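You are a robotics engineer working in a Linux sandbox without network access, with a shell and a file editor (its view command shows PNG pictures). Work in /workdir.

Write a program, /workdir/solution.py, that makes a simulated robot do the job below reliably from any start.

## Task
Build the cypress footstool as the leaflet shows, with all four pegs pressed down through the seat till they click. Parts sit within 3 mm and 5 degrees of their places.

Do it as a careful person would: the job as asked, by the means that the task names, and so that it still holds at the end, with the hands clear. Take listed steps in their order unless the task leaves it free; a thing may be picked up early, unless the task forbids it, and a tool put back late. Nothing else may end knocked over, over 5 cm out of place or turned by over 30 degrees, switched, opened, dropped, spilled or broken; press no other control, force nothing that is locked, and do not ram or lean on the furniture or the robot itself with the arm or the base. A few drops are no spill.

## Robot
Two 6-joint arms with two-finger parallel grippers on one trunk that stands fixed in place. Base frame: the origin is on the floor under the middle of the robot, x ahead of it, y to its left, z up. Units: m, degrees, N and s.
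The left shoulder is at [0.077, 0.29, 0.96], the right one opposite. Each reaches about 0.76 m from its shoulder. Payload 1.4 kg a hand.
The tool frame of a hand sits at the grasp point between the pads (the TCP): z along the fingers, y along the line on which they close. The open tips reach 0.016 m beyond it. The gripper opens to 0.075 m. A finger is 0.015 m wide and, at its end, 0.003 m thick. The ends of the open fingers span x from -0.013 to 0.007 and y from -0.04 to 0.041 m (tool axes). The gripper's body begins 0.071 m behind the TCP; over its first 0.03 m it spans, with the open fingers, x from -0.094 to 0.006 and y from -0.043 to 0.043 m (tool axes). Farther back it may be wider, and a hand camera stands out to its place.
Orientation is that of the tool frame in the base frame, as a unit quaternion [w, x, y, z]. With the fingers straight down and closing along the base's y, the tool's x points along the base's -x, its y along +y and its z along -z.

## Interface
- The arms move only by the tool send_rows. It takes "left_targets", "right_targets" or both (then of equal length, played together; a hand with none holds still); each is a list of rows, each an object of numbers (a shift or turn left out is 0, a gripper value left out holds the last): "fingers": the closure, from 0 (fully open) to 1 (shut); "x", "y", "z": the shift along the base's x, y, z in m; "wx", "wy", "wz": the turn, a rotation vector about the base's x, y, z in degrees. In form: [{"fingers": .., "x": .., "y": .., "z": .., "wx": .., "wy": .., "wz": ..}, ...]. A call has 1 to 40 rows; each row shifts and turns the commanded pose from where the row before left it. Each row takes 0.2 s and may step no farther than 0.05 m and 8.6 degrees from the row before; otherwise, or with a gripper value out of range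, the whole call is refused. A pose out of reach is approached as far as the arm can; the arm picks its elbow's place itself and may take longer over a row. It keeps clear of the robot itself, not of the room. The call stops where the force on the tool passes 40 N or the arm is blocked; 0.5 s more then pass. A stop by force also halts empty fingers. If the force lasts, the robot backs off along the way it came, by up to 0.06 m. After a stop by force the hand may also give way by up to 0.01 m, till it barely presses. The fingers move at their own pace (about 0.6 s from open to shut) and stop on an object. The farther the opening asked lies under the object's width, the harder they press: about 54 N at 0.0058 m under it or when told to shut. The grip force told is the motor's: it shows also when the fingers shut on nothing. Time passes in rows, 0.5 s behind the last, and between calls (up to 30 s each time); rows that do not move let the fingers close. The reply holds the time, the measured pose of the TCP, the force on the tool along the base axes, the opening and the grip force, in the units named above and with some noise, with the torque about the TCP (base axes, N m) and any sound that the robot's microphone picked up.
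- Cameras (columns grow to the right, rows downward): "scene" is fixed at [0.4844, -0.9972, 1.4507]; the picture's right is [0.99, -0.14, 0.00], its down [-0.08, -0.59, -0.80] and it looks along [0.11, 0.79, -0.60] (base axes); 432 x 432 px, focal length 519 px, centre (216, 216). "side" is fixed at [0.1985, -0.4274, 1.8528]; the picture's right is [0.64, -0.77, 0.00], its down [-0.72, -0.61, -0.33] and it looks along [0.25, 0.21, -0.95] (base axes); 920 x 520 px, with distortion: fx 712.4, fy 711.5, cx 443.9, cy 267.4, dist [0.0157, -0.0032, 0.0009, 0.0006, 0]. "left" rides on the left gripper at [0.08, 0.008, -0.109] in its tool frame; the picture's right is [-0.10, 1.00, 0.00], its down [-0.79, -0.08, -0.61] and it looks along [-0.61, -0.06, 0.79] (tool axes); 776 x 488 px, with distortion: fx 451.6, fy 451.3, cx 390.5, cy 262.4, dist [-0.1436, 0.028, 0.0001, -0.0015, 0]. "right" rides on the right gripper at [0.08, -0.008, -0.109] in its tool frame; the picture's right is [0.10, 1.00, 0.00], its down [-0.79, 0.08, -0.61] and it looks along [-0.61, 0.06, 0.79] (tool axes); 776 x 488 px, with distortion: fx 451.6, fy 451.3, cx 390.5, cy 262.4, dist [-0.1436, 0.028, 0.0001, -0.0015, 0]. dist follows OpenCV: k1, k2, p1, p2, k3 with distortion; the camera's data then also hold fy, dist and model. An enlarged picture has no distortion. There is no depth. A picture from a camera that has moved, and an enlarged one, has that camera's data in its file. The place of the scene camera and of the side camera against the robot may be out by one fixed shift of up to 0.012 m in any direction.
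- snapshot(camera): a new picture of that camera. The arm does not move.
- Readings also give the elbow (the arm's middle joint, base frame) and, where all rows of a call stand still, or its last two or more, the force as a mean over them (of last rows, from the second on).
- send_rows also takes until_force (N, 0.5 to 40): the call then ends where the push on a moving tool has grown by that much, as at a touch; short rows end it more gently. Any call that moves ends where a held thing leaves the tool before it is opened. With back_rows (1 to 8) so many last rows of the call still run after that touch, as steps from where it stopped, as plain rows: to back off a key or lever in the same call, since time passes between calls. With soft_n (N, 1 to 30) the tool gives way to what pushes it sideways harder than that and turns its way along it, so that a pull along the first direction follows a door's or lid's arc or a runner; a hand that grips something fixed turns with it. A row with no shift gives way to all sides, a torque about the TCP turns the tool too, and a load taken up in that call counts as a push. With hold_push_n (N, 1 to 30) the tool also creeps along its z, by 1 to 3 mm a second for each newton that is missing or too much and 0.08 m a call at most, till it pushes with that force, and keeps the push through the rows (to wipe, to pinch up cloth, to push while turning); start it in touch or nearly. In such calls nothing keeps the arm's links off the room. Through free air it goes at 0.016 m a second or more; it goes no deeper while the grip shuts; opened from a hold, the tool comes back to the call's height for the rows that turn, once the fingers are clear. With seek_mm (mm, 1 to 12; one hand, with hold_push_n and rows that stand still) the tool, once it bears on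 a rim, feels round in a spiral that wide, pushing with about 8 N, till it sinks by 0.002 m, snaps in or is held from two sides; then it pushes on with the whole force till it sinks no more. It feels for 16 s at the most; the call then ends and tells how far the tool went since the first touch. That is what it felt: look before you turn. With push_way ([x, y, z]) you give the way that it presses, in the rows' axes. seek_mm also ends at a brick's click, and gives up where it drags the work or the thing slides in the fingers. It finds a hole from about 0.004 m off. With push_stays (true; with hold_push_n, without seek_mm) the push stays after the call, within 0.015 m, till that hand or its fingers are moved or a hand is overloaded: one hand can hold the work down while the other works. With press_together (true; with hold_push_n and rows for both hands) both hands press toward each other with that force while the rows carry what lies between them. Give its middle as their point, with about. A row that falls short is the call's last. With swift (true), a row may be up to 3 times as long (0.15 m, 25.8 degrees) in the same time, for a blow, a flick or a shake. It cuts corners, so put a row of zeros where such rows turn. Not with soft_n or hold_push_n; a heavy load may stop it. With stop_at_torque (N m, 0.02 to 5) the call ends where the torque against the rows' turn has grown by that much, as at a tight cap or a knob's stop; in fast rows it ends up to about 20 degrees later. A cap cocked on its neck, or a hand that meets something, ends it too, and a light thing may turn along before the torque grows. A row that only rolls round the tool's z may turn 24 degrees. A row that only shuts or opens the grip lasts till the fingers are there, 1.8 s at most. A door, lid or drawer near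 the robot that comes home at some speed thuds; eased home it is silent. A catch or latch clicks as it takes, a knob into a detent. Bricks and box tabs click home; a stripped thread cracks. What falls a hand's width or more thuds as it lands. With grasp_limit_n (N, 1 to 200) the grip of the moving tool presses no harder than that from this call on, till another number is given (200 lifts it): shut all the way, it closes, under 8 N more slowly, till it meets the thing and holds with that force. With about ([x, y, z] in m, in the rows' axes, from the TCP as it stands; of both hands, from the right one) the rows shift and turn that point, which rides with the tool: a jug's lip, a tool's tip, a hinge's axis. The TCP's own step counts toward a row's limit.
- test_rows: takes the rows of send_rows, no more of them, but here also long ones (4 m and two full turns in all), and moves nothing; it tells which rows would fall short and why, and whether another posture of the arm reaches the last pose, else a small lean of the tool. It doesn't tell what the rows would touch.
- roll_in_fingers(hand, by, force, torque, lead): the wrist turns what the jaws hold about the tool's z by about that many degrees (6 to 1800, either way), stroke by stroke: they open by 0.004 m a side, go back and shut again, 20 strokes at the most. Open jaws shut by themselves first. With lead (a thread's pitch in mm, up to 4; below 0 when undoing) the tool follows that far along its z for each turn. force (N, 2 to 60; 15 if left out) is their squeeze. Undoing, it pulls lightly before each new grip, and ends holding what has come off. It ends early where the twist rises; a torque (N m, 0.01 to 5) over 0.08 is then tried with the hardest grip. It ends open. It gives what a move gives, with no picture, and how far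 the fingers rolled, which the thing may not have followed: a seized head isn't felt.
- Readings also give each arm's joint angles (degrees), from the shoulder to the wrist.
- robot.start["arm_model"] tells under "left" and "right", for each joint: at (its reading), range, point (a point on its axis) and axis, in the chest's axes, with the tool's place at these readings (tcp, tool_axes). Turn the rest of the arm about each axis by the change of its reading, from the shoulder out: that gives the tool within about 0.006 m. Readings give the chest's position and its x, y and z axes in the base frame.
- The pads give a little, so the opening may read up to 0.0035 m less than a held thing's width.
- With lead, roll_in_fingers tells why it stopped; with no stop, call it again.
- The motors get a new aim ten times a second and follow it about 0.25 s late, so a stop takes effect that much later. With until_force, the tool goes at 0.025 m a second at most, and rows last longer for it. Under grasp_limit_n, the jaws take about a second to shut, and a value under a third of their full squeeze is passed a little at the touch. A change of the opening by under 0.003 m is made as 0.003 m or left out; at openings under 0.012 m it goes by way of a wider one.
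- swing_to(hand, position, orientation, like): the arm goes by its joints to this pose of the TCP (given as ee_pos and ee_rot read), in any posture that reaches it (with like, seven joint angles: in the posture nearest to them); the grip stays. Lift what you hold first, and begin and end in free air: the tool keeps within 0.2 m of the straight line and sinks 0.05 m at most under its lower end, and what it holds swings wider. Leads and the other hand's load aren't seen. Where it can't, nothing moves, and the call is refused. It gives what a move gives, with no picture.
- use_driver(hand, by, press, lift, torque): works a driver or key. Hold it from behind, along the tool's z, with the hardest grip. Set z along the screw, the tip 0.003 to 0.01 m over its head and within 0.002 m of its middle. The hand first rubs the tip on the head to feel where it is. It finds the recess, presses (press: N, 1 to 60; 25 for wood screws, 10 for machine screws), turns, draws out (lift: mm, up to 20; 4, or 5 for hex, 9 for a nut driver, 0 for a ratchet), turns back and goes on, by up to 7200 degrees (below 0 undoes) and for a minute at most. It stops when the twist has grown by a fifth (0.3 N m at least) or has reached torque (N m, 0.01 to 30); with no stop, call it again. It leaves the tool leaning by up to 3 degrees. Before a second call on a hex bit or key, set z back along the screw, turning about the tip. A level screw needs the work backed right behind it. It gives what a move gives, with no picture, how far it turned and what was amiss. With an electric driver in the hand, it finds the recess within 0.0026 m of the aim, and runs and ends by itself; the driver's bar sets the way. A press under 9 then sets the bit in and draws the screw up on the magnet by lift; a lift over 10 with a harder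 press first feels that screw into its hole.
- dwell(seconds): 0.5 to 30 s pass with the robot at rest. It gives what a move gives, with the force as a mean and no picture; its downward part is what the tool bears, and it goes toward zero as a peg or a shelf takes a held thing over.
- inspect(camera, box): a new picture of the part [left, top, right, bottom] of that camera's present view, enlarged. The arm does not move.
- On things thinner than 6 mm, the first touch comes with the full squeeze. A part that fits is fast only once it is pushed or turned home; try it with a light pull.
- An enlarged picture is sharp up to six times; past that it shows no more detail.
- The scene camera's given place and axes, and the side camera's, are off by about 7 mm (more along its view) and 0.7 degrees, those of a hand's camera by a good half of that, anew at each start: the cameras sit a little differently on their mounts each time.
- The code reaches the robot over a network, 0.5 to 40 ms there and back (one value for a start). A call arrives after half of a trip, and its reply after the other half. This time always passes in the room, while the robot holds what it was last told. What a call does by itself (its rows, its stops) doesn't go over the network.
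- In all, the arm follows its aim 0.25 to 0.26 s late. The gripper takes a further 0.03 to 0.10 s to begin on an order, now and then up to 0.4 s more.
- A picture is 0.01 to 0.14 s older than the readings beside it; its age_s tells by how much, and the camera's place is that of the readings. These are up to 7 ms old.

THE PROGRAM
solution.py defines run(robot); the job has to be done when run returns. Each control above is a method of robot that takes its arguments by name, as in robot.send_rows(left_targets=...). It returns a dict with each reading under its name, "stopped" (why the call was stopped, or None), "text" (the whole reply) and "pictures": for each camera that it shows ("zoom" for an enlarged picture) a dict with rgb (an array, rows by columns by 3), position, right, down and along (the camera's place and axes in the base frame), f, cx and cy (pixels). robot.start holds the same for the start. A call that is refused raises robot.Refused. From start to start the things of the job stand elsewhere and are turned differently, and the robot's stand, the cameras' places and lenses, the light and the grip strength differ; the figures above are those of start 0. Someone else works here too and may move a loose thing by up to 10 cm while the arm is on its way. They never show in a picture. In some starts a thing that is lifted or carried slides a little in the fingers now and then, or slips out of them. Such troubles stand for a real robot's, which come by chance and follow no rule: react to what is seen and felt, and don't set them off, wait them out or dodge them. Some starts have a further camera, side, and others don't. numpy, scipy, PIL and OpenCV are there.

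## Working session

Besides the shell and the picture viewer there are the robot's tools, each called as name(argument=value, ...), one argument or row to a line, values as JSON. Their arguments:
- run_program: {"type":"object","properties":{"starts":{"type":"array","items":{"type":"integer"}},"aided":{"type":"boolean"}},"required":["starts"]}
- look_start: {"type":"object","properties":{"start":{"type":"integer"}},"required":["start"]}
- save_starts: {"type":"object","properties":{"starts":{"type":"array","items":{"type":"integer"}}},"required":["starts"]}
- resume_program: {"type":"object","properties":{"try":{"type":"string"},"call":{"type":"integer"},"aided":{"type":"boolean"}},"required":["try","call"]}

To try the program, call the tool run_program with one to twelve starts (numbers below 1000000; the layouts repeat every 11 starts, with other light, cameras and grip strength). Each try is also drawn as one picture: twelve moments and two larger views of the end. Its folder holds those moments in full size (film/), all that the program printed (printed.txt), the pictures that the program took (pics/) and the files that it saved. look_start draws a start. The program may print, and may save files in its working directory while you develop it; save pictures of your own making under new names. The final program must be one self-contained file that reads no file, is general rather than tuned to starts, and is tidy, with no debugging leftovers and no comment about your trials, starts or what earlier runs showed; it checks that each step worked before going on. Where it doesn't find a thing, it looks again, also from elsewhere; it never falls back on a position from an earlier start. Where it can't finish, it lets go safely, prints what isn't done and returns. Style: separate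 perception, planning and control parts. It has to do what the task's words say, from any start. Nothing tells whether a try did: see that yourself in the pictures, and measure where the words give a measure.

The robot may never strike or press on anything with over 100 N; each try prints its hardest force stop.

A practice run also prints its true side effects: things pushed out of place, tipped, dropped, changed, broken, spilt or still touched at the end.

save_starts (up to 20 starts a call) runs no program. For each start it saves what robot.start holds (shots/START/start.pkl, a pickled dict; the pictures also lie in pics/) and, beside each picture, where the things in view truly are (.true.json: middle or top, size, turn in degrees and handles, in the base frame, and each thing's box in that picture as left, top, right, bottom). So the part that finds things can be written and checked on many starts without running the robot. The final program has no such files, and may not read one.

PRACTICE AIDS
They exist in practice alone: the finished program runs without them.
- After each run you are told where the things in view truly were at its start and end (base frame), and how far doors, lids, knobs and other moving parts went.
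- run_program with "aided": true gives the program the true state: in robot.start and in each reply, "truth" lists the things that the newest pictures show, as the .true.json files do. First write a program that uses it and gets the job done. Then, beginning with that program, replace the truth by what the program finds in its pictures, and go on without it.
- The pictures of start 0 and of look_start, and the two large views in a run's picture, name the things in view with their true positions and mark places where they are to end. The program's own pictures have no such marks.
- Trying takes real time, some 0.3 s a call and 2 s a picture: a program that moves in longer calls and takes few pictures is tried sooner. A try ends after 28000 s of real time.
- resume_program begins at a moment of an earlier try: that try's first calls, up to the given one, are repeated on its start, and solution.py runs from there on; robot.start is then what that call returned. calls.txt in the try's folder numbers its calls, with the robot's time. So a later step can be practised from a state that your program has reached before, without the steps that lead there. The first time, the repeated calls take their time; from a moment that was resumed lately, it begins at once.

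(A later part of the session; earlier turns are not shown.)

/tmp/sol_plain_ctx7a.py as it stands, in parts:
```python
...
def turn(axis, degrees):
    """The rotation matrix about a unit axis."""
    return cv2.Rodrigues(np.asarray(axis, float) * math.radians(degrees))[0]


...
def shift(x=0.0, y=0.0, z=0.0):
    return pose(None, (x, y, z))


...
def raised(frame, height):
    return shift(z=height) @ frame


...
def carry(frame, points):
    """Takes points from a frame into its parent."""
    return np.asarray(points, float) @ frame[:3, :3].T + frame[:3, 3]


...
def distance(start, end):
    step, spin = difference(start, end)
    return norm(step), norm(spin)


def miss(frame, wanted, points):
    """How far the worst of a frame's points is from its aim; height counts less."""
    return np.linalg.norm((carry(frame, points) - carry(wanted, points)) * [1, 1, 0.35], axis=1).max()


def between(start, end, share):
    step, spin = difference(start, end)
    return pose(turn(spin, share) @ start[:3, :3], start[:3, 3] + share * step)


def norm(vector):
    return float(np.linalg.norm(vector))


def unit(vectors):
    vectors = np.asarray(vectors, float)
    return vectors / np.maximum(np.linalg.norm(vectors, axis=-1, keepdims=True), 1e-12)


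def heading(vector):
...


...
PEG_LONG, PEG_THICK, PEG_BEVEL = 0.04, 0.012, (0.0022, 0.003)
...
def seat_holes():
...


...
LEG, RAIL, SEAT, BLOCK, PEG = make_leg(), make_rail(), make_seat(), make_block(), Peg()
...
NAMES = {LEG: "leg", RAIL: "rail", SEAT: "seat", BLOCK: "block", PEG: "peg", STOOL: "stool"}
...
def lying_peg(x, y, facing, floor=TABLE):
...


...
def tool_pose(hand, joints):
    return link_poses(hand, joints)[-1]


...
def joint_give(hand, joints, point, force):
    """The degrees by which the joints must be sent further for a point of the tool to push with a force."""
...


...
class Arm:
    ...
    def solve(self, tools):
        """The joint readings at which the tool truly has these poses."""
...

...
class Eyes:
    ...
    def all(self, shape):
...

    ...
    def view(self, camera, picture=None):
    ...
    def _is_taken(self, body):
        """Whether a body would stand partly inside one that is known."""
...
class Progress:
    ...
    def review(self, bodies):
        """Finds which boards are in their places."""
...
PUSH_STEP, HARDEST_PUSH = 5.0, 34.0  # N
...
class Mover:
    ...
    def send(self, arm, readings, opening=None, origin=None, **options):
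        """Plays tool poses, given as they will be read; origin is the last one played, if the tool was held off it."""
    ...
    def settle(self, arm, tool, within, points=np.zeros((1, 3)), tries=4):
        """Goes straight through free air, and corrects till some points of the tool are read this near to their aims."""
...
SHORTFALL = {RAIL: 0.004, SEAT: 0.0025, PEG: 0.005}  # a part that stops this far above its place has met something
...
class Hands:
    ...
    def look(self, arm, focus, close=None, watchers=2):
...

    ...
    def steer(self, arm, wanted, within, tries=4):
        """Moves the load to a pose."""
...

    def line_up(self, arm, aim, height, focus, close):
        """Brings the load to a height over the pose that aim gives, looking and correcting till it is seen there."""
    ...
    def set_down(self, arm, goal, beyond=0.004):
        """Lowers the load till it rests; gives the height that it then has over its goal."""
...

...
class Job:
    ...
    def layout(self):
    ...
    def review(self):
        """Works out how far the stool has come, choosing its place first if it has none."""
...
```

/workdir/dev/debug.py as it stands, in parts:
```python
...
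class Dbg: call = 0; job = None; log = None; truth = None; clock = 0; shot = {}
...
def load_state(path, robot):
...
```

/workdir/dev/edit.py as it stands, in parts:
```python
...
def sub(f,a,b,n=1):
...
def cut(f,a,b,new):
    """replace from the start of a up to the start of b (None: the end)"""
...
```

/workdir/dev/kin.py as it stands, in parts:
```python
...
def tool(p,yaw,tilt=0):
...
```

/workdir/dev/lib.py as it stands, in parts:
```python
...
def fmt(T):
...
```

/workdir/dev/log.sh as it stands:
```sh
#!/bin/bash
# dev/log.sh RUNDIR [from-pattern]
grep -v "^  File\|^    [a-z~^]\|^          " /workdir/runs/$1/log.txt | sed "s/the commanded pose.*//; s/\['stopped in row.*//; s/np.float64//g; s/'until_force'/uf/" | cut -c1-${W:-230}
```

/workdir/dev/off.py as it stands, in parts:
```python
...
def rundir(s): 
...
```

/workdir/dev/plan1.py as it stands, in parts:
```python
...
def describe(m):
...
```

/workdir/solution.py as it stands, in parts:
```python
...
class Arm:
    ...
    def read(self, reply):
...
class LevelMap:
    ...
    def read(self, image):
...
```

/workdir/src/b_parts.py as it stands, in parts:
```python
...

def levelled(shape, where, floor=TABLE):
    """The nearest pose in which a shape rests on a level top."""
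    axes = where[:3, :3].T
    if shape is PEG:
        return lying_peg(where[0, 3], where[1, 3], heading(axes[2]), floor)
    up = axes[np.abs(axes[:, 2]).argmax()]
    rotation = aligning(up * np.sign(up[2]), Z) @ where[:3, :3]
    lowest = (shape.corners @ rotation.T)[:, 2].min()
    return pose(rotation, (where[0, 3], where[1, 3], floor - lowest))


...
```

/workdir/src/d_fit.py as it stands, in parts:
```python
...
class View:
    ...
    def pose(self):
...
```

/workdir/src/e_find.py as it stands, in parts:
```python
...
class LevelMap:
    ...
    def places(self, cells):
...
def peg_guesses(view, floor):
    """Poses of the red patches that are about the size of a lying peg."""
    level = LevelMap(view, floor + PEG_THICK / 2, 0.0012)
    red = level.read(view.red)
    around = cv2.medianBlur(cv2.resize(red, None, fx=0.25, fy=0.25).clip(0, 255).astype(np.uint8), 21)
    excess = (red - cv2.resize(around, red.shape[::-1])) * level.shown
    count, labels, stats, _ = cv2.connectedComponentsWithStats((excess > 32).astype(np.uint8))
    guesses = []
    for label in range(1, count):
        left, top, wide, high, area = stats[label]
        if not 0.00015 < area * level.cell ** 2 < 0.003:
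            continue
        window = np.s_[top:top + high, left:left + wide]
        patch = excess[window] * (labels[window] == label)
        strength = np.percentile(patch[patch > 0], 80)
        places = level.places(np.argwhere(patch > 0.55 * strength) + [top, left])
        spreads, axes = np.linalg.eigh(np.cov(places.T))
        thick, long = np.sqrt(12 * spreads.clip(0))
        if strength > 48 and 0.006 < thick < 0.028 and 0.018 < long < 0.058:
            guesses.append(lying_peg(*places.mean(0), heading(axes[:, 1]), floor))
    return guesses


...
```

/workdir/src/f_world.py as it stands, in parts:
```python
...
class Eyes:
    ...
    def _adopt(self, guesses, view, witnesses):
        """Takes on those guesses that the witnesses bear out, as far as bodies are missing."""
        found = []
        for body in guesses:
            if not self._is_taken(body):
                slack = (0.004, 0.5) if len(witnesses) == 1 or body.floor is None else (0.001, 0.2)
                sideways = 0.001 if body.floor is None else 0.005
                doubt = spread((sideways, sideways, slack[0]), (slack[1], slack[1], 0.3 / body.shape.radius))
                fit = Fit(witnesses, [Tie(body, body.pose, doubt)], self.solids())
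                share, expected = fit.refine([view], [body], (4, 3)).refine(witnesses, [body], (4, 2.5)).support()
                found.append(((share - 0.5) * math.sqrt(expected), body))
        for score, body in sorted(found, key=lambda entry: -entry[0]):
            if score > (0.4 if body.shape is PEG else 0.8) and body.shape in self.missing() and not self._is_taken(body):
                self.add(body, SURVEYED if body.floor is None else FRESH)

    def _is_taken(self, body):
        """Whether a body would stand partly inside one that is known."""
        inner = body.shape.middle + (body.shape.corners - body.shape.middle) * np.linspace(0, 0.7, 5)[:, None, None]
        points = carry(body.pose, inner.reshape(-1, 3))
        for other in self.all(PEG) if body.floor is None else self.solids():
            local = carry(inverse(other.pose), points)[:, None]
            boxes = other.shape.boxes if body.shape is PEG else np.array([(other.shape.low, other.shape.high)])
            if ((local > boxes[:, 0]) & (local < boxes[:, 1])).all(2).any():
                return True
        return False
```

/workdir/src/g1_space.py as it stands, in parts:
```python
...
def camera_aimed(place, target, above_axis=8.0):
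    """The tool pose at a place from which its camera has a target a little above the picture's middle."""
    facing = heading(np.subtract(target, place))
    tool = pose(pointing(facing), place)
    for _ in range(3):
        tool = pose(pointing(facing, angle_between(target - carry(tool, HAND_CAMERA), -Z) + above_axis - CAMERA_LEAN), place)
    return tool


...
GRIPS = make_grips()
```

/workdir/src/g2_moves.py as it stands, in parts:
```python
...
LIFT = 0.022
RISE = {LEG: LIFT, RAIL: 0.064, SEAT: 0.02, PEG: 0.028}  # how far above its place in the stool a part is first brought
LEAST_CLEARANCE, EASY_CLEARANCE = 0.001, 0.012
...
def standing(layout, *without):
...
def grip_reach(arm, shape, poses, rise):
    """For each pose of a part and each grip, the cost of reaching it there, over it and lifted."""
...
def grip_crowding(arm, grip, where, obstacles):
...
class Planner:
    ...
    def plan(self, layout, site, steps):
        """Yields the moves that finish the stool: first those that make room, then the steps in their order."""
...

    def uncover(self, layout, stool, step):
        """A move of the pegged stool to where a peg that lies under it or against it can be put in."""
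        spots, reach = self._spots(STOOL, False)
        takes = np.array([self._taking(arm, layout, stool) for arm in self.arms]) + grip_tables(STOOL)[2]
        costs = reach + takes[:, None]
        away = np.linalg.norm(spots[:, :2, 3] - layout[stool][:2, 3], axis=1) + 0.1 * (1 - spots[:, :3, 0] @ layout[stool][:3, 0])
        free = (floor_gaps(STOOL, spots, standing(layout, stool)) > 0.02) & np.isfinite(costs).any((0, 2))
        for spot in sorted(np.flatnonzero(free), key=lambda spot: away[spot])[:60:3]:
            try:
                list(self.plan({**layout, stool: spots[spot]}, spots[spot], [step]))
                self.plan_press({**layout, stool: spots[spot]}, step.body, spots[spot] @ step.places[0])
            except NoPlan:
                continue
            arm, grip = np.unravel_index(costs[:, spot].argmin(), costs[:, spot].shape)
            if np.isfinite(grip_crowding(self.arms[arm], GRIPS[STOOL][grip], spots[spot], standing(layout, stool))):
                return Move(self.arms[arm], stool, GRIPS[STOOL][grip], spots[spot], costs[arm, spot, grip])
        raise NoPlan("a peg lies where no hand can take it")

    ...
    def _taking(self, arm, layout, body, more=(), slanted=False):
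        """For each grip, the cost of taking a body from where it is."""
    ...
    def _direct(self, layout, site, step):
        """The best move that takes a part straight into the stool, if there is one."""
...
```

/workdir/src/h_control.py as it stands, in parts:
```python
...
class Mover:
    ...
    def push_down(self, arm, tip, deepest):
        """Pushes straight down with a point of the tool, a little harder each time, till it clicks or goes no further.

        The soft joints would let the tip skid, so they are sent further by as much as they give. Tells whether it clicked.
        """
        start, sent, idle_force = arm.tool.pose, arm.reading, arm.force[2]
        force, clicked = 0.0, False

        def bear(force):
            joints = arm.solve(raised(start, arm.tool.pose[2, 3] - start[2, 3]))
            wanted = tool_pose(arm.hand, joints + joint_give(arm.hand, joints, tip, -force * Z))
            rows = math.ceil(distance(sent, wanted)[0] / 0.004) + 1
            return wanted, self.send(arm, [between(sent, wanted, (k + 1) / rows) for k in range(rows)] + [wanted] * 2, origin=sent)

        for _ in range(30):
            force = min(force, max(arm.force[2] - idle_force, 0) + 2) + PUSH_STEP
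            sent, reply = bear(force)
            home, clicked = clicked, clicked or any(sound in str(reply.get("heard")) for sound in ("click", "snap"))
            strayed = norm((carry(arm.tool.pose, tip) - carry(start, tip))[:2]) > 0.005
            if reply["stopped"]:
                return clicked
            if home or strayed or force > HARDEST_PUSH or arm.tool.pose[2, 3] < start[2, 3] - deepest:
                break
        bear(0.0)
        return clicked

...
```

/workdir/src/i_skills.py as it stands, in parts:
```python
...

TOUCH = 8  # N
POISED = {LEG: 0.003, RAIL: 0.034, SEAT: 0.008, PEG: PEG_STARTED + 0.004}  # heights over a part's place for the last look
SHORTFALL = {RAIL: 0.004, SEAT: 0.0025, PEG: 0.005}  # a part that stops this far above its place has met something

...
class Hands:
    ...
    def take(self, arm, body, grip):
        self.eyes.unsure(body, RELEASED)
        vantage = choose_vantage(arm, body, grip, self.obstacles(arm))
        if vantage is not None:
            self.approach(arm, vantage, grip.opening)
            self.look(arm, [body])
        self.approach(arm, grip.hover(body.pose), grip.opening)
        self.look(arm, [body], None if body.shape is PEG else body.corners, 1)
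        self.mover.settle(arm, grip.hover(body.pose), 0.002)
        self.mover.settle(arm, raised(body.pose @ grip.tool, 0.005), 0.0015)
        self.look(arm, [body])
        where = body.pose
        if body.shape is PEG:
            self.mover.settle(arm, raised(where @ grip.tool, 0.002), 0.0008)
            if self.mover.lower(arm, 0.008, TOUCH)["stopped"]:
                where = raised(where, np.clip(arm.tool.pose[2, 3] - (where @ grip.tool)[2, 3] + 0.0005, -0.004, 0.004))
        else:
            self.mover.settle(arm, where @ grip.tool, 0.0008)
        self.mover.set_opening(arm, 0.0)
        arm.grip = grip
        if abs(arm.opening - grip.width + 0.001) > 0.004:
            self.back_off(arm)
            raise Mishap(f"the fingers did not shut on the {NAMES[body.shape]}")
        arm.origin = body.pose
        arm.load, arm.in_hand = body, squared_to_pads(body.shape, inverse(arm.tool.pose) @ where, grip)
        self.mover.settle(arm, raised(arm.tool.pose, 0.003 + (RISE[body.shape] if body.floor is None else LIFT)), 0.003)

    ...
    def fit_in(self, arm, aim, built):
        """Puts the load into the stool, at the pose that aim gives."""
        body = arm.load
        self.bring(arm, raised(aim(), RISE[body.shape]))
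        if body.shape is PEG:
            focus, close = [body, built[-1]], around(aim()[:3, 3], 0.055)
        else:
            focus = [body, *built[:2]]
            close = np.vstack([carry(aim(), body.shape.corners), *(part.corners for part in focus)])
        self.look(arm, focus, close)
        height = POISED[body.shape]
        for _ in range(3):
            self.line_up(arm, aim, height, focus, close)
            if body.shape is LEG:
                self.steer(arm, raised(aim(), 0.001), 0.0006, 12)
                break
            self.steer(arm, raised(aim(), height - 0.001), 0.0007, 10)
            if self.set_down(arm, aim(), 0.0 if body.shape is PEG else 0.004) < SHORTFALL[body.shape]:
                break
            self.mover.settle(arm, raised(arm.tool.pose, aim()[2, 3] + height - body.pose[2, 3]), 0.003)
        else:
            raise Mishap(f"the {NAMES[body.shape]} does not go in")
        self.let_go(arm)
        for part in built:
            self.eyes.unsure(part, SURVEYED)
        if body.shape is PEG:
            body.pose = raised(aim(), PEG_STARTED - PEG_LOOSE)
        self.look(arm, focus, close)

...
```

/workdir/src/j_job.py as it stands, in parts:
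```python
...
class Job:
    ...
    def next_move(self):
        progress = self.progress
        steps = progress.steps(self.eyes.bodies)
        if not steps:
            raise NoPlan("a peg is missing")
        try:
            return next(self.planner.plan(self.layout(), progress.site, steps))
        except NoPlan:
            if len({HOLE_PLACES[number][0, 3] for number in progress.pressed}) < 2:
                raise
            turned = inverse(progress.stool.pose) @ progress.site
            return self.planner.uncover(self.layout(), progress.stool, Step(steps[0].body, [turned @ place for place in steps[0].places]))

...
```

```bash
cd /workdir && dev/ed <<'E'
cut('h','        start, sent, idle_force = arm.tool.pose','        for _ in range(30):','''        start, sent, idle_force = arm.tool.pose, arm.reading, arm.force[2]
        force, clicked = 0.0, False

        def loaded(force):
            joints = arm.solve(raised(start, arm.tool.pose[2, 3] - start[2, 3]))
            return tool_pose(arm.hand, joints + joint_give(arm.hand, joints, tip, -force * Z))

        def bear(force):
            wanted = loaded(force)
            rows = math.ceil(distance(sent, wanted)[0] / 0.004) + 1
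            return wanted, self.send(arm, [between(sent, wanted, (k + 1) / rows) for k in range(rows)] + [wanted] * 2, origin=sent)

        skid = norm((carry(loaded(PUSH_STEP), tip) - carry(loaded(0.0), tip))[:2])
        step = PUSH_STEP * np.clip(0.002 / max(skid, 1e-6), 0.5, 1)
''')
sub('h','''        for _ in range(30):
            force = min(force, max(arm.force[2] - idle_force, 0) + 2) + PUSH_STEP
''','''        for _ in range(40):
            force = min(force, max(arm.force[2] - idle_force, 0) + 0.4 * step) + step
''')
sub('g2','SEAT: 0.02,','SEAT: 0.03,')
cut('i','        for _ in range(3):\n            self.line_up','            self.mover.settle(arm, raised(arm.tool.pose, aim()[2, 3] + height','''        for last_try in (False, False, True):
            self.line_up(arm, aim, height, focus, close)
            if body.shape is LEG:
                self.steer(arm, raised(aim(), 0.001), 0.0006, 12)
                break
            self.steer(arm, raised(aim(), height - 0.001), 0.0007, 10)
            if self.set_down(arm, aim(), 0.0 if body.shape is PEG else 0.004) < SHORTFALL[body.shape]:
                if body.shape is not SEAT or last_try:
                    break
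                self.look(arm, focus, close)
                if miss(body.pose, aim(), seat_holes()) < HOLES_IN_LINE:
                    break
''')
sub('i','''TOUCH = 8  # N
''','''TOUCH = 8  # N
HOLES_IN_LINE = 0.0011  # the seat is set down again if its holes are farther from those of the legs
''')
# standing pegs
sub('b','''    axes = where[:3, :3].T
    if shape is PEG:
''','''    axes = where[:3, :3].T
    if shape is PEG and not on_end(where):
''')
sub('b','''def levelled(shape''','''def on_end(where):
    return abs(where[2, 2]) > 0.8


def levelled(shape''')
sub('i','''        if body.shape is PEG:
            self.mover.settle(arm, raised(where @ grip.tool, 0.002), 0.0008)''','''        if body.shape is PEG and not on_end(where):
            self.mover.settle(arm, raised(where @ grip.tool, 0.002), 0.0008)''')
sub('e','''    """Poses of the red patches that are about the size of a lying peg."""''','''    """Poses of pegs, lying or on end, that would explain the red patches of about their size."""''')
sub('e','''        if strength > 48 and 0.006 < thick < 0.028 and 0.018 < long < 0.058:
            guesses.append(lying_peg(*places.mean(0), heading(axes[:, 1]), floor))
''','''        if strength > 48 and 0.006 < thick < 0.028:
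            lying = lying_peg(*places.mean(0), heading(axes[:, 1]), floor)
            ray = view.eye - lying[:3, 3]
            guesses += [lying] * (0.018 < long < 0.058)
            guesses += [pose(None, lying[:3, 3] + ray / ray[2] * (PEG_LONG - PEG_THICK) / 2)] * (long < 0.1)
''')
E
grep -n "class View" -A48 src/d_fit.py
```

```text
37:class View:
38-    """A picture without distortion, from a camera that is mounted on a frame."""
39-
40-    def __init__(self, picture, frame, mount=None):
41-        self.frame, self.mount = frame, np.eye(4) if mount is None else mount
42-        self.f = float(picture["f"])
43-        self.centre = np.array([picture["cx"], picture["cy"]], float) - 0.5
44-        rgb = np.ascontiguousarray(picture["rgb"])
45-        valid = np.ones(rgb.shape[:2], np.uint8)
46-        if picture.get("dist") is not None:
47-            rgb, valid = self._undistort(picture, rgb, valid)
48-        self.rgb = rgb
49-        self.grey = rgb.astype(np.float32).mean(2)
50-        self.usable = cv2.erode(valid, np.ones((7, 7), np.uint8), borderValue=0)
51-        self.glare = GLARE
52-        self.palms = []
53-
54-    def _undistort(self, picture, rgb, valid):
55-        size, dist = np.array(rgb.shape[1::-1]), np.array(picture["dist"], float)
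56-        lens = np.array([[self.f, 0, self.centre[0]], [0, picture["fy"], self.centre[1]], [0, 0, 1]])
57-        border = size // 10 if dist[0] < -0.05 else 0 * size
58-        self.centre = self.centre + border
59-        ideal = np.array([[self.f, 0, self.centre[0]], [0, self.f, self.centre[1]], [0, 0, 1]])
60-        maps = cv2.initUndistortRectifyMap(lens, dist, None, ideal, (size + 2 * border).tolist(), cv2.CV_32FC1)
61-        return cv2.remap(rgb, *maps, cv2.INTER_CUBIC, borderMode=cv2.BORDER_REPLICATE), cv2.remap(valid, *maps, cv2.INTER_NEAREST)
62-
63-    @property
64-    def pose(self):
65-        return self.frame.pose @ self.mount
66-
67-    def project(self, points):
68-        """Pixels and depths of points in the base frame."""
69-        local = carry(inverse(self.pose), points)
70-        return local[..., :2] / np.maximum(local[..., 2:], 1e-3) * self.f + self.centre, local[..., 2]
71-
72-    def rays(self, pixels):
73-        flat = (np.asarray(pixels, float) - self.centre) / self.f
74-        return unit(np.concatenate([flat, np.ones_like(flat[..., :1])], -1)) @ self.pose[:3, :3].T
75-
76-    def on_level(self, pixels, height):
77-        """Where the rays of these pixels meet a level plane."""
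78-        rays, eye = self.rays(pixels), self.pose[:3, 3]
79-        return eye + rays * (height - eye[2]) / np.minimum(rays[..., 2:], -1e-3)
80-
81-    def shows(self, pixels):
82-        u, v = np.rint(pixels).clip(-1, 1e4).astype(int).T
83-        high, wide = self.usable.shape
84-        return (u >= 0) & (v >= 0) & (u < wide) & (v < high) & (self.usable[v.clip(0, high - 1), u.clip(0, wide - 1)] > 0)
85-
```

```bash
cd /workdir && dev/ed <<'E'
cut('e','        if strength > 48 and 0.006 < thick < 0.028:','    return guesses\n','''        if strength > 48 and 0.006 < thick < 0.028 and 0.018 < long < 0.1:
            lying = lying_peg(*places.mean(0), heading(axes[:, 1]), floor)
            ray = view.pose[:3, 3] - lying[:3, 3]
            guesses += [lying] * int(long < 0.058) + [shift(*lying[:3, 3] + ray / ray[2] * (PEG_LONG - PEG_THICK) / 2)]
''')
sub('f','''            if not self._is_taken(body):
''','''            if not self._is_taken(body, view):
''')
sub('f','''and not self._is_taken(body):
''','''and not self._is_taken(body, view):
''')
sub('f','''    def _is_taken(self, body):
        """Whether a body would stand partly inside one that is known."""
''','''    def _is_taken(self, body, view):
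        """Whether a body would stand partly inside one that is known, or is a known peg seen in another way."""
        eye = view.pose[:3, 3]
        if body.shape is PEG and any(norm(np.cross(unit(body.middle - eye), peg.middle - eye)) < 0.007 for peg in self.all(PEG)):
            return True
''')
sub('g2','''    def uncover(self''','''    def handiest_turn(self, layout, peg):
        """A peg on end is the same from all sides: its pose, turned so that a hand takes it most easily."""
        options = [layout[peg] @ pose(turn(Z, yaw)) for yaw in range(0, 360, 20)]
        return min(options, key=lambda where: min(self._taking(arm, {**layout, peg: where}, peg).min() for arm in self.arms))

    def uncover(self''')
sub('j','''        try:
            return next(self.planner.plan(''','''        for peg in self.eyes.all(PEG):
            if on_end(peg.pose):
                peg.pose = self.planner.handiest_turn(self.layout(), peg)
        try:
            return next(self.planner.plan(''')
E
cat dev/edit.py; cat dev/build.py; cd dev && python surv1.py 1 2>&1 | tail -25 | cut -c1-200
```

```text
import glob
def path(f):
    if '/' in f: return '/workdir/'+f
    g=glob.glob('/workdir/src/%s*.py'%f); assert len(g)==1,g; return g[0]
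def sub(f,a,b,n=1):
    f=path(f); s=open(f).read(); assert s.count(a)>=1,(f,a); assert n==0 or s.count(a)==1,('several',f,a); open(f,'w').write(s.replace(a,b))
def cut(f,a,b,new):
    """replace from the start of a up to the start of b (None: the end)"""
    f=path(f); s=open(f).read(); i=s.index(a); j=len(s) if b is None else s.index(b,i+1); open(f,'w').write(s[:i]+new+s[j:])
"""python dev/build.py [debug-file ...]: concatenates src into solution.py"""
import glob,sys
text=''.join(open(f).read().rstrip()+'\n\n\n' for f in sorted(glob.glob('/workdir/src/[a-z]*.py')))
for f in sys.argv[1:]: text+=(open(f).read().rstrip() if f.endswith('.py') else f)+'\n\n\n'
open('/workdir/solution.py','w').write(text.rstrip()+'\n'); print(len(text.splitlines()),'lines')
0 9s s 0.96/372 l 0.90/294 l 0.93/445 b 0.95/250 r 0.96/275 p 0.97/41 p 0.87/60 p 0.91/56 p 1.00/29   off [  1. -11.   0.] [1.1 0.4 0.1] edge 0.298
1 8s s 0.93/353 l 0.87/360 l 0.90/249 b 0.87/290 r 0.89/302 p 0.84/60 p 0.94/60 p 0.99/43 p 0.92/43   off [-4. -4.  0.] [0.5 0.3 0. ] edge 0.292
2 7s s 0.99/563 l 0.97/243 l 0.95/236 b 0.97/305 r 0.97/215 p 0.97/55 p 0.96/41 p 1.00/35 p 0.97/35   off [5. 3. 0.] [1.2 0.8 0.1] edge 0.352
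3 7s s 0.99/525 l 0.92/381 l 0.91/225 b 0.92/333 r 0.95/255 p 1.00/69 p 0.99/64 p 1.00/62 p 1.00/34   off [ 0. -7.  0.] [0.3 0.7 0.1] edge 0.298
4 6s s 0.94/348 l 0.92/195 l 0.92/365 b 0.94/288 r 0.93/239 p 0.98/59 p 0.99/43 p 1.00/40 p 1.00/38   off [3. 8. 0.] [0.5 0.5 0.1] edge 0.350
5 6s s 0.97/526 l 0.96/232 l 0.89/143 b 0.95/372 r 0.96/154 p 0.98/56 p 0.98/55 p 0.96/62 p 0.87/67   off [-10.   6.   0.] [0.5 0.3 0.1] edge 0.286
6 6s s 0.93/480 l 0.90/213 l 0.91/217 b 0.92/353 r 0.96/150 p 0.94/69 p 0.88/66 p 0.82/72 p 0.95/62   off [-4.  7.  0.] [0.9 0.9 0.1] edge 0.294
7 8s s 0.88/358 l 0.95/219 l 0.93/317 b 0.89/356 r 0.94/239 p 0.98/67 p 0.95/66 p 0.99/55 p 0.98/42   off [-7. -7.  0.] [0.4 0.7 0.1] edge 0.288
8 8s s 0.93/287 l 0.92/234 l 0.93/227 b 0.90/344 r 0.96/158 p 1.00/67 p 0.95/73 p 0.91/61 p 1.00/44   off [6. 3. 0.] [0.4 0.6 0.1] edge 0.302
9 6s s 0.96/313 l 0.87/185 l 0.87/368 b 0.88/279 r 0.99/185 p 1.00/55 p 0.98/51 p 0.96/51 p 0.88/53   off [-17.   5.   0.] [0.7 0.9 0.1] edge 0.280
10 7s s 0.92/292 l 0.94/375 l 0.95/219 b 0.95/302 r 0.95/182 p 0.99/59 p 1.00/56 p 0.97/38 p 0.86/46   off [ 4. -5.  0.] [0.9 1.  0.1] edge 0.250
16 10s s 0.98/443 l 0.95/276 l 0.89/120 b 0.97/308 r 0.97/123 p 0.97/57 p 0.98/57 p 0.90/66 p 0.95/51   off [ 3. -0.  0.] [0.5 0.6 0.1] edge 0.300
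```

```bash
cd /workdir && python dev/build.py dev/debug.py "LAST_TROUBLE=10" && python -c "import ast;ast.parse(open('solution.py').read())"
```

```text
2967 lines
```

run_program(
  starts=[33,34,35,36,37,38,39,40,41,42,43],
)

```text
start 33: the program ran to its end; ended at 576 s after 425 calls; force stops 0; side effects: none; picture: runs/016_start33/film.png
truly, at the start (base frame, m): footstool leg middle [0.507, -0.158, 0.806], turned -99.0 degrees; footstool leg middle [0.439, -0.446, 0.806], turned -51.0 degrees; footstool rail middle [0.505, -0.261, 0.762], turned -29.0 degrees; footstool seat middle [0.512, 0.029, 0.751], turned 97.0 degrees; cherry peg middle [0.489, 0.239, 0.746], turned -110.0 degrees; cherry peg middle [0.348, -0.292, 0.746], turned 176.0 degrees; cherry peg middle [0.38, 0.189, 0.746], turned -16.0 degrees; cherry peg middle [0.313, -0.385, 0.746], turned -15.0 degrees
truly, at the end (base frame, m): footstool leg middle [0.507, -0.158, 0.806], turned -99.0 degrees; footstool leg middle [0.481, -0.326, 0.806], turned -99.0 degrees; footstool rail middle [0.494, -0.242, 0.845], turned 81.0 degrees; footstool seat middle [0.494, -0.242, 0.879], turned 81.0 degrees; cherry peg middle [0.461, -0.151, 0.871], turned 66.0 degrees; cherry peg middle [0.526, -0.333, 0.871], turned -90.0 degrees; cherry peg middle [0.552, -0.165, 0.871], turned 149.0 degrees
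Looking again: the right arm finds no free way.
Looking again: the left arm cannot reach its aim.
The stool is built, and all four pegs have clicked home.
calls 425 clock 576.0

start 34: the program ran to its end; ended at 557 s after 431 calls; force stops 0; side effects: none; picture: runs/016_start34/film.png
truly, at the start (base frame, m): footstool leg middle [0.555, 0.005, 0.806], turned -65.0 degrees; footstool leg middle [0.406, -0.234, 0.806], turned -65.0 degrees; footstool rail middle [0.429, -0.13, 0.762], turned -15.0 degrees; footstool seat middle [0.592, 0.203, 0.751], turned -142.0 degrees; cherry peg middle [0.315, 0.118, 0.746], turned -3.0 degrees; cherry peg middle [0.403, -0.021, 0.746], turned -53.0 degrees; cherry peg middle [0.343, -0.011, 0.746], turned 114.0 degrees; cherry peg middle [0.411, 0.032, 0.746], turned 50.0 degrees
truly, at the end (base frame, m): footstool leg middle [0.418, -0.043, 0.806], turned -90.0 degrees; footstool leg middle [0.417, -0.213, 0.806], turned -90.0 degrees; footstool rail middle [0.417, -0.128, 0.845], turned 90.0 degrees; footstool seat middle [0.417, -0.128, 0.879], turned 90.0 degrees; cherry peg middle [0.371, -0.213, 0.872], turned 132.0 degrees; cherry peg middle [0.463, -0.043, 0.871], turned 15.0 degrees; cherry peg middle [0.463, -0.213, 0.871], turned -27.0 degrees; cherry peg middle [0.371, -0.043, 0.871], turned 164.0 degrees
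The stool is built, and all four pegs have clicked home.
calls 431 clock 557.1

start 35: the program ran to its end; ended at 1638 s after 1473 calls; force stops 0; side effects: none; picture: runs/016_start35/film.png
truly, at the start (base frame, m): footstool leg middle [0.593, 0.04, 0.806], turned -109.0 degrees; footstool leg middle [0.504, -0.146, 0.806], turned -62.0 degrees; footstool rail middle [0.586, -0.267, 0.762], turned -155.0 degrees; footstool seat middle [0.556, 0.342, 0.751], turned -45.0 degrees; cherry peg middle [0.538, 0.145, 0.746], turned 24.0 degrees; cherry peg middle [0.394, -0.002, 0.746], turned -38.0 degrees; cherry peg middle [0.453, -0.008, 0.746], turned -53.0 degrees; cherry peg middle [0.396, -0.159, 0.746], turned -46.0 degrees
truly, at the end (base frame, m): footstool leg middle [0.44, 0.09, 0.806], turned -90.0 degrees; footstool leg middle [0.441, -0.08, 0.806], turned -90.0 degrees; footstool rail middle [0.44, 0.005, 0.845], turned -90.0 degrees; footstool seat middle [0.441, 0.005, 0.879], turned -90.0 degrees; cherry peg middle [0.562, 0.269, 0.746], turned 9.0 degrees; cherry peg middle [0.394, 0.09, 0.871], turned -86.0 degrees; cherry peg middle [0.486, 0.09, 0.871], turned 45.0 degrees; cherry peg middle [0.395, -0.08, 0.871], turned -177.0 degrees
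Looking again: the peg is not where it was expected.
Looking again: the peg slipped out of the fingers.
Looking again: the peg slipped out of the fingers.
Looking again: the peg slipped out of the fingers.
Not done: 1 of the 4 pegs.
calls 1473 clock 1637.7

start 36: the program ran to its end; ended at 616 s after 492 calls; force stops 0; side effects: none; picture: runs/016_start36/film.png
truly, at the start (base frame, m): footstool leg middle [0.561, -0.024, 0.806], turned -87.0 degrees; footstool leg middle [0.398, -0.339, 0.806], turned -77.0 degrees; footstool rail middle [0.583, -0.178, 0.762], turned -25.0 degrees; footstool seat middle [0.493, 0.227, 0.751], turned 109.0 degrees; cherry peg middle [0.464, 0.042, 0.746], turned -87.0 degrees; cherry peg middle [0.387, 0.012, 0.746], turned -161.0 degrees; cherry peg middle [0.36, -0.098, 0.746], turned -13.0 degrees; cherry peg middle [0.327, 0.204, 0.746], turned -13.0 degrees
truly, at the end (base frame, m): footstool leg middle [0.444, -0.272, 0.806], turned -75.0 degrees; footstool leg middle [0.398, -0.108, 0.806], turned -75.0 degrees; footstool rail middle [0.421, -0.19, 0.845], turned -75.0 degrees; footstool seat middle [0.421, -0.191, 0.879], turned 106.0 degrees; cherry peg middle [0.399, -0.285, 0.871], turned -117.0 degrees; cherry peg middle [0.443, -0.096, 0.871], turned 122.0 degrees; cherry peg middle [0.488, -0.26, 0.871], turned -30.0 degrees; cherry peg middle [0.354, -0.121, 0.871], turned 41.0 degrees
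Looking again: the seat is not where it was expected.
The stool is built, and all four pegs have clicked home.
calls 492 clock 616.5

start 37: the program ran to its end; ended at 670 s after 496 calls; force stops 0; side effects: none; picture: runs/016_start37/film.png
truly, at the start (base frame, m): footstool leg middle [0.609, -0.03, 0.806], turned -61.0 degrees; footstool leg middle [0.461, -0.398, 0.806], turned -93.0 degrees; footstool rail middle [0.486, -0.144, 0.762], turned -160.0 degrees; footstool seat middle [0.693, 0.19, 0.751], turned -112.0 degrees; cherry peg middle [0.478, 0.222, 0.746], turned 13.0 degrees; cherry peg middle [0.524, 0.11, 0.746], turned 15.0 degrees; cherry peg middle [0.477, -0.048, 0.746], turned -76.0 degrees; cherry peg middle [0.655, -0.192, 0.746], turned 56.0 degrees
truly, at the end (base frame, m): footstool leg middle [0.437, -0.098, 0.806], turned -58.0 degrees; footstool leg middle [0.526, -0.242, 0.806], turned -58.0 degrees; footstool rail middle [0.482, -0.17, 0.845], turned 122.0 degrees; footstool seat middle [0.481, -0.17, 0.879], turned 122.0 degrees; cherry peg middle [0.565, -0.218, 0.871], turned -55.0 degrees; cherry peg middle [0.487, -0.266, 0.871], turned -124.0 degrees; cherry peg middle [0.476, -0.073, 0.871], turned 167.0 degrees; cherry peg middle [0.398, -0.122, 0.871], turned 76.0 degrees
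Looking again: the peg is not where it was expected.
The stool is built, and all four pegs have clicked home.
calls 496 clock 670.4

start 38: the program ran to its end; ended at 649 s after 477 calls; force stops 0; side effects: none; picture: runs/016_start38/film.png
truly, at the start (base frame, m): footstool leg middle [0.559, 0.034, 0.806], turned -86.0 degrees; footstool leg middle [0.402, -0.251, 0.806], turned -67.0 degrees; footstool rail middle [0.606, -0.113, 0.762], turned 143.0 degrees; footstool seat middle [0.564, 0.271, 0.751], turned 81.0 degrees; cherry peg middle [0.471, 0.086, 0.746], turned -57.0 degrees; cherry peg middle [0.357, 0.032, 0.746], turned 174.0 degrees; cherry peg middle [0.382, 0.084, 0.746], turned -62.0 degrees; cherry peg middle [0.413, 0.304, 0.746], turned 171.0 degrees
truly, at the end (base frame, m): footstool leg middle [0.386, -0.044, 0.806], turned -74.0 degrees; footstool leg middle [0.431, -0.207, 0.806], turned -74.0 degrees; footstool rail middle [0.408, -0.125, 0.845], turned -74.0 degrees; footstool seat middle [0.409, -0.125, 0.879], turned -74.0 degrees; cherry peg middle [0.43, -0.031, 0.871], turned 120.0 degrees; cherry peg middle [0.341, -0.056, 0.871], turned 31.0 degrees; cherry peg middle [0.476, -0.194, 0.871], turned -106.0 degrees; cherry peg middle [0.387, -0.219, 0.871], turned -90.0 degrees
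Looking again: the seat is not where it was.
Looking again: the peg is not where it was expected.
Looking again: the peg is not where it was.
The stool is built, and all four pegs have clicked home.
calls 477 clock 648.5

start 39: the program ran to its end; ended at 539 s after 445 calls; force stops 0; side effects: none; picture: runs/016_start39/film.png
truly, at the start (base frame, m): footstool leg middle [0.576, 0.153, 0.806], turned -79.0 degrees; footstool leg middle [0.576, -0.06, 0.806], turned -80.0 degrees; footstool rail middle [0.491, -0.221, 0.762], turned -167.0 degrees; footstool seat middle [0.619, 0.396, 0.751], turned 137.0 degrees; cherry peg middle [0.437, 0.272, 0.746], turned 163.0 degrees; cherry peg middle [0.356, 0.081, 0.746], turned 122.0 degrees; cherry peg middle [0.435, 0.494, 0.746], turned 144.0 degrees; cherry peg middle [0.421, 0.375, 0.746], turned -106.0 degrees
truly, at the end (base frame, m): footstool leg middle [0.463, 0.082, 0.806], turned -90.0 degrees; footstool leg middle [0.463, -0.087, 0.806], turned -90.0 degrees; footstool rail middle [0.463, -0.003, 0.845], turned -90.0 degrees; footstool seat middle [0.463, -0.003, 0.879], turned 90.0 degrees; cherry peg middle [0.509, -0.087, 0.871], turned -96.0 degrees; cherry peg middle [0.509, 0.082, 0.871], turned 75.0 degrees; cherry peg middle [0.417, 0.082, 0.871], turned 77.0 degrees; cherry peg middle [0.417, -0.087, 0.871], turned -116.0 degrees
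The stool is built, and all four pegs have clicked home.
calls 445 clock 538.5

start 40: the program ran to its end; ended at 570 s after 445 calls; force stops 1, the hardest at 40 N; side effects: none; picture: runs/016_start40/film.png
truly, at the start (base frame, m): footstool leg middle [0.54, 0.049, 0.806], turned -119.0 degrees; footstool leg middle [0.469, -0.248, 0.806], turned -91.0 degrees; footstool rail middle [0.505, -0.387, 0.762], turned -17.0 degrees; footstool seat middle [0.613, 0.226, 0.751], turned -178.0 degrees; cherry peg middle [0.315, 0.247, 0.746], turned -144.0 degrees; cherry peg middle [0.386, 0.105, 0.746], turned -38.0 degrees; cherry peg middle [0.509, -0.079, 0.746], turned 160.0 degrees; cherry peg middle [0.393, -0.02, 0.746], turned 146.0 degrees
truly, at the end (base frame, m): footstool leg middle [0.413, -0.098, 0.806], turned -75.0 degrees; footstool leg middle [0.458, -0.261, 0.806], turned -75.0 degrees; footstool rail middle [0.435, -0.179, 0.845], turned 105.0 degrees; footstool seat middle [0.435, -0.18, 0.879], turned 105.0 degrees; cherry peg middle [0.458, -0.086, 0.871], turned 91.0 degrees; cherry peg middle [0.503, -0.249, 0.871], turned -96.0 degrees; cherry peg middle [0.369, -0.11, 0.871], turned 167.0 degrees; cherry peg middle [0.414, -0.273, 0.871], turned -101.0 degrees
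Looking again: the left arm was stopped: stopped in row 4 (left hand): the force on the tool passed its limit at 40 N (the readings are from after the stop); the commanded pose is now the measured one.
The stool is built, and all four pegs have clicked home.
calls 445 clock 570.2

start 41: the program ran to its end; ended at 453 s after 353 calls; force stops 0; side effects: none; picture: runs/016_start41/film.png
truly, at the start (base frame, m): footstool leg middle [0.522, 0.123, 0.806], turned -91.0 degrees; footstool leg middle [0.496, -0.175, 0.806], turned -105.0 degrees; footstool rail middle [0.574, 0.019, 0.762], turned -168.0 degrees; footstool seat middle [0.663, 0.288, 0.751], turned -157.0 degrees; cherry peg middle [0.476, 0.226, 0.746], turned -14.0 degrees; cherry peg middle [0.318, 0.235, 0.746], turned -35.0 degrees; cherry peg middle [0.401, 0.047, 0.746], turned -136.0 degrees; cherry peg middle [0.35, 0.159, 0.746], turned -145.0 degrees
truly, at the end (base frame, m): footstool leg middle [0.449, 0.098, 0.806], turned -105.0 degrees; footstool leg middle [0.405, -0.066, 0.806], turned -105.0 degrees; footstool rail middle [0.427, 0.016, 0.845], turned 75.0 degrees; footstool seat middle [0.427, 0.016, 0.879], turned 75.0 degrees; cherry peg middle [0.361, -0.054, 0.871], turned -165.0 degrees; cherry peg middle [0.449, -0.078, 0.871], turned -92.0 degrees; cherry peg middle [0.405, 0.11, 0.871], turned -103.0 degrees; cherry peg middle [0.724, 0.031, 0.746], turned -8.0 degrees
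Looking again: the fingers did not shut on the peg.
Looking again: the fingers did not shut on the peg.
Looking again: a peg lies where no hand can take it.
Looking again: a peg lies where no hand can take it.
Looking again: a peg lies where no hand can take it.
Giving up: a peg lies where no hand can take it.
Not done: 1 of the 4 pegs.
calls 353 clock 446.0

start 42: the program ran to its end; ended at 1116 s after 808 calls; force stops 1, the hardest at 45 N; side effects: bs peg1 on the floor; picture: runs/016_start42/film.png
truly, at the start (base frame, m): footstool leg middle [0.536, 0.069, 0.806], turned -85.0 degrees; footstool leg middle [0.39, -0.169, 0.806], turned -70.0 degrees; footstool rail middle [0.562, -0.226, 0.762], turned -68.0 degrees; footstool seat middle [0.662, 0.283, 0.751], turned -37.0 degrees; cherry peg middle [0.323, 0.106, 0.746], turned -146.0 degrees; cherry peg middle [0.425, 0.284, 0.746], turned -6.0 degrees; cherry peg middle [0.404, 0.034, 0.746], turned -62.0 degrees; cherry peg middle [0.392, -0.056, 0.746], turned -132.0 degrees
truly, at the end (base frame, m): footstool leg middle [0.462, 0.184, 0.806], turned -97.0 degrees; footstool leg middle [0.442, 0.016, 0.806], turned -98.0 degrees; footstool rail middle [0.452, 0.1, 0.845], turned 83.0 degrees; footstool seat middle [0.601, 0.085, 0.751], turned -100.0 degrees; cherry peg middle [0.416, 0.19, 0.871], turned 69.0 degrees; cherry peg middle [0.488, 0.01, 0.871], turned -54.0 degrees; cherry peg middle [0.396, 0.022, 0.871], turned 153.0 degrees
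Looking again: the peg is not where it was expected.
Looking again: a peg did not click.
Looking again: a peg did not click.
Looking again: the stool is not where it was expected.
Looking again: a peg did not click.
Looking again: a peg did not click.
Looking again: the stool is not where it was expected.
Looking again: the stool is not to be seen.
Looking again: the stool is not to be seen.
Looking again: the stool is not to be seen.
Giving up: the stool is not to be seen.
Not done: 1 of the 4 pegs.
calls 808 clock 1115.7

start 43: the program ran to its end; ended at 574 s after 431 calls; force stops 0; side effects: none; picture: runs/016_start43/film.png
truly, at the start (base frame, m): footstool leg middle [0.521, 0.057, 0.806], turned -98.0 degrees; footstool leg middle [0.422, -0.211, 0.806], turned -88.0 degrees; footstool rail middle [0.588, -0.306, 0.762], turned 120.0 degrees; footstool seat middle [0.606, 0.213, 0.751], turned 170.0 degrees; cherry peg middle [0.388, 0.178, 0.746], turned 103.0 degrees; cherry peg middle [0.403, 0.287, 0.746], turned -136.0 degrees; cherry peg middle [0.312, 0.377, 0.746], turned 170.0 degrees; cherry peg middle [0.406, 0.007, 0.746], turned 15.0 degrees
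truly, at the end (base frame, m): footstool leg middle [0.41, 0.029, 0.806], turned -74.0 degrees; footstool leg middle [0.456, -0.135, 0.806], turned -74.0 degrees; footstool rail middle [0.433, -0.053, 0.845], turned -74.0 degrees; footstool seat middle [0.433, -0.052, 0.879], turned 105.0 degrees; cherry peg middle [0.5, -0.122, 0.871], turned -79.0 degrees; cherry peg middle [0.366, 0.017, 0.871], turned 116.0 degrees; cherry peg middle [0.454, 0.042, 0.871], turned 125.0 degrees; cherry peg middle [0.412, -0.147, 0.871], turned -101.0 degrees
Looking again: the fingers did not shut on the peg.
Looking again: the peg slipped out of the fingers.
Looking again: the peg slipped out of the fingers.
The stool is built, and all four pegs have clicked home.
calls 431 clock 574.2
```

```bash
cd /workdir; for s in 33 35 36 37 38 40 41 42 43; do echo "-- $s"; grep 'TROUBLE' runs/016_start$s/log.txt | cut -c1-170; done; W=190 dev/log.sh 016_start35 | grep '^take\|^put_down\|^fit_in\|TROUBLE' | sed -n 18,50p
```

```text
-- 33
!! TROUBLE at 74 the right arm finds no free way < fit_in bring approach travel
!! TROUBLE at 125 the left arm cannot reach its aim < take settle slide reading_for
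-- 35
!! TROUBLE at 39 the peg is not where it was expected < take look
!! TROUBLE at 259 the peg slipped out of the fingers < fit_in bring approach travel follow send
!! TROUBLE at 1239 the peg slipped out of the fingers < take settle slide send
!! TROUBLE at 1386 the peg slipped out of the fingers < put_down bring approach travel follow send
-- 36
!! TROUBLE at 160 the seat is not where it was expected < fit_in look
-- 37
!! TROUBLE at 46 the peg is not where it was expected < put_down look
-- 38
!! TROUBLE at 142 the seat is not where it was < glance
!! TROUBLE at 154 the peg is not where it was expected < take look
!! TROUBLE at 182 the peg is not where it was < glance
-- 40
!! TROUBLE at 143 the left arm was stopped: stopped in row 4 (left hand): the force on the tool passed its limit at 40 N (the readings are from after the stop); the comma
-- 41
!! TROUBLE at 218 the fingers did not shut on the peg < take
!! TROUBLE at 338 the fingers did not shut on the peg < take
!! TROUBLE at 345 a peg lies where no hand can take it < next_move uncover
!! TROUBLE at 349 a peg lies where no hand can take it < next_move uncover
!! TROUBLE at 353 a peg lies where no hand can take it < next_move uncover
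-- 42
!! TROUBLE at 297 the peg is not where it was expected < take look
!! TROUBLE at 445 a peg did not click < press
!! TROUBLE at 471 a peg did not click < press
!! TROUBLE at 562 the stool is not where it was expected < put_down look
!! TROUBLE at 618 a peg did not click < press
!! TROUBLE at 646 a peg did not click < press
!! TROUBLE at 677 the stool is not where it was expected < press press look
!! TROUBLE at 719 the stool is not to be seen < recover
!! TROUBLE at 762 the stool is not to be seen < recover
!! TROUBLE at 805 the stool is not to be seen < recover
-- 43
!! TROUBLE at 171 the fingers did not shut on the peg < take
!! TROUBLE at 192 the peg slipped out of the fingers < fit_in bring approach travel follow send
!! TROUBLE at 303 the peg slipped out of the fingers < fit_in bring approach travel follow send
fit_in right   
!! TROUBLE at 259 the peg slipped out of the fingers < fit_in bring approach travel follow send
take right peg [444.2 -295.4 746.0] y-95.5 t90.0  
fit_in right   
take left peg [528.0 175.6 746.0] y-34.1 t90.0  
fit_in left   
take left peg [461.7 208.1 746.0] y175.8 t90.0  
put_down left  
take left peg [529.7 238.5 746.0] y30.3 t90.0  
put_down left  
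take left peg [529.7 235.5 746.0] y157.2 t90.0  
put_down left  
take left peg [530.8 241.6 746.0] y28.1 t90.0  
put_down left  
take left peg [553.6 243.5 746.0] y117.7 t90.0  
put_down left  
take left peg [555.2 241.8 746.0] y91.7 t90.0  
put_down left  
take left peg [554.7 239.3 746.0] y113.9 t90.0  
put_down left  
take left peg [553.6 243.0 746.0] y118.1 t90.0  
put_down left  
take left peg [554.0 241.4 746.0] y117.0 t90.0  
put_down left  
take left peg [552.5 242.2 746.0] y117.7 t90.0  
put_down left  
take left peg [559.0 244.4 746.0] y110.8 t90.0  
put_down left  
take left peg [561.0 243.4 746.0] y117.2 t90.0  
put_down left  
take left peg [555.4 240.7 746.0] y150.9 t90.0  
put_down left  
take left peg [555.8 239.1 746.0] y173.9 t90.0  
```

```bash
cd /workdir/dev && ls ../runs/016_start35/ck | grep move | sed 's/move//; s/.pkl//' | sort -n | tr '\n' ' '; cat > t35.py <<'E'
from off import *
from plan1 import describe
d=rundir(sys.argv[1])
for c in sys.argv[2:]:
    job,_=load_state(f'{d}/ck/move{c}.pkl',None); Dbg.job=job; job.review(); P=job.planner; lay=job.layout(); pr=job.progress
    print(c,fmt(pr.site),pr.pressed,[ (NAMES.get(b.shape),fmt(b.pose)) for b in lay if b.shape is PEG],[(a.hand,len(a.failures)) for a in job.arms])
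    steps=pr.steps(job.eyes.bodies)
    for st in steps:
        goals=[g for _,g in st.goals(pr.site)]
        for arm in job.arms:
            puts=grip_reach(arm,PEG,goals,RISE[PEG]); ok=np.argwhere(np.isfinite(puts))
            cr=[puts[g,k]+grip_crowding(arm,GRIPS[PEG][k],goals[g],standing(lay,st.body)) for g,k in ok]
            print(' ',arm.hand,len(ok),'puts',np.sort(puts[np.isfinite(puts)])[:4].round(2),'crowd',np.sort(cr)[:4].round(2),'takes',P._taking(arm,lay,st.body).round(1))
        m=P._direct(lay,pr.site,st); print('  direct',m and describe(m))
    try: print([describe(m) for m in P.plan(lay,pr.site,steps)])
    except NoPlan as e: print(e)
E
```

```text
0 27 39 63 83 117 149 191 227 243 259 294 308 339 355 376 395 416 435 456 476 496 516 536 555 575 595 614 634 653 673 692 711 732 751 770 789 810 829 851 870 891 910 929 948 967 988 1007 1026 1046 1068 1088 1107 1127 1149 1169 1188 1208 1227 1239 1264 1284 1308 1329 1351 1373 1386 1413 1431 1449 
```

```bash
cd /workdir/dev && python t35.py 016:35 416 | cut -c1-330
```

```text
416 (0.4378 0.0017 0.7400 yaw 90.9 tilt 0.0) {1, 2, 3} [('peg', '(0.5310 0.2434 0.7460 yaw 15.1 tilt 90.1)')] [('left', 1), ('right', 0)]
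  left 8 puts [0.13 0.13 0.13 0.13] crowd [inf inf inf inf] takes [inf inf inf 0.  0.  0.  inf 0.2 inf inf inf 0.  0.  0.  inf 0.2 0.3 inf inf inf 0.4 0.  0.  0. ]
  right 12 puts [0.01 0.01 0.01 0.01] crowd [0.16 0.16 0.16 0.16] takes [inf inf inf inf inf inf inf inf inf inf inf inf inf inf inf inf inf inf inf inf inf inf inf inf]
  direct None
no hand can bring the peg to its place
```

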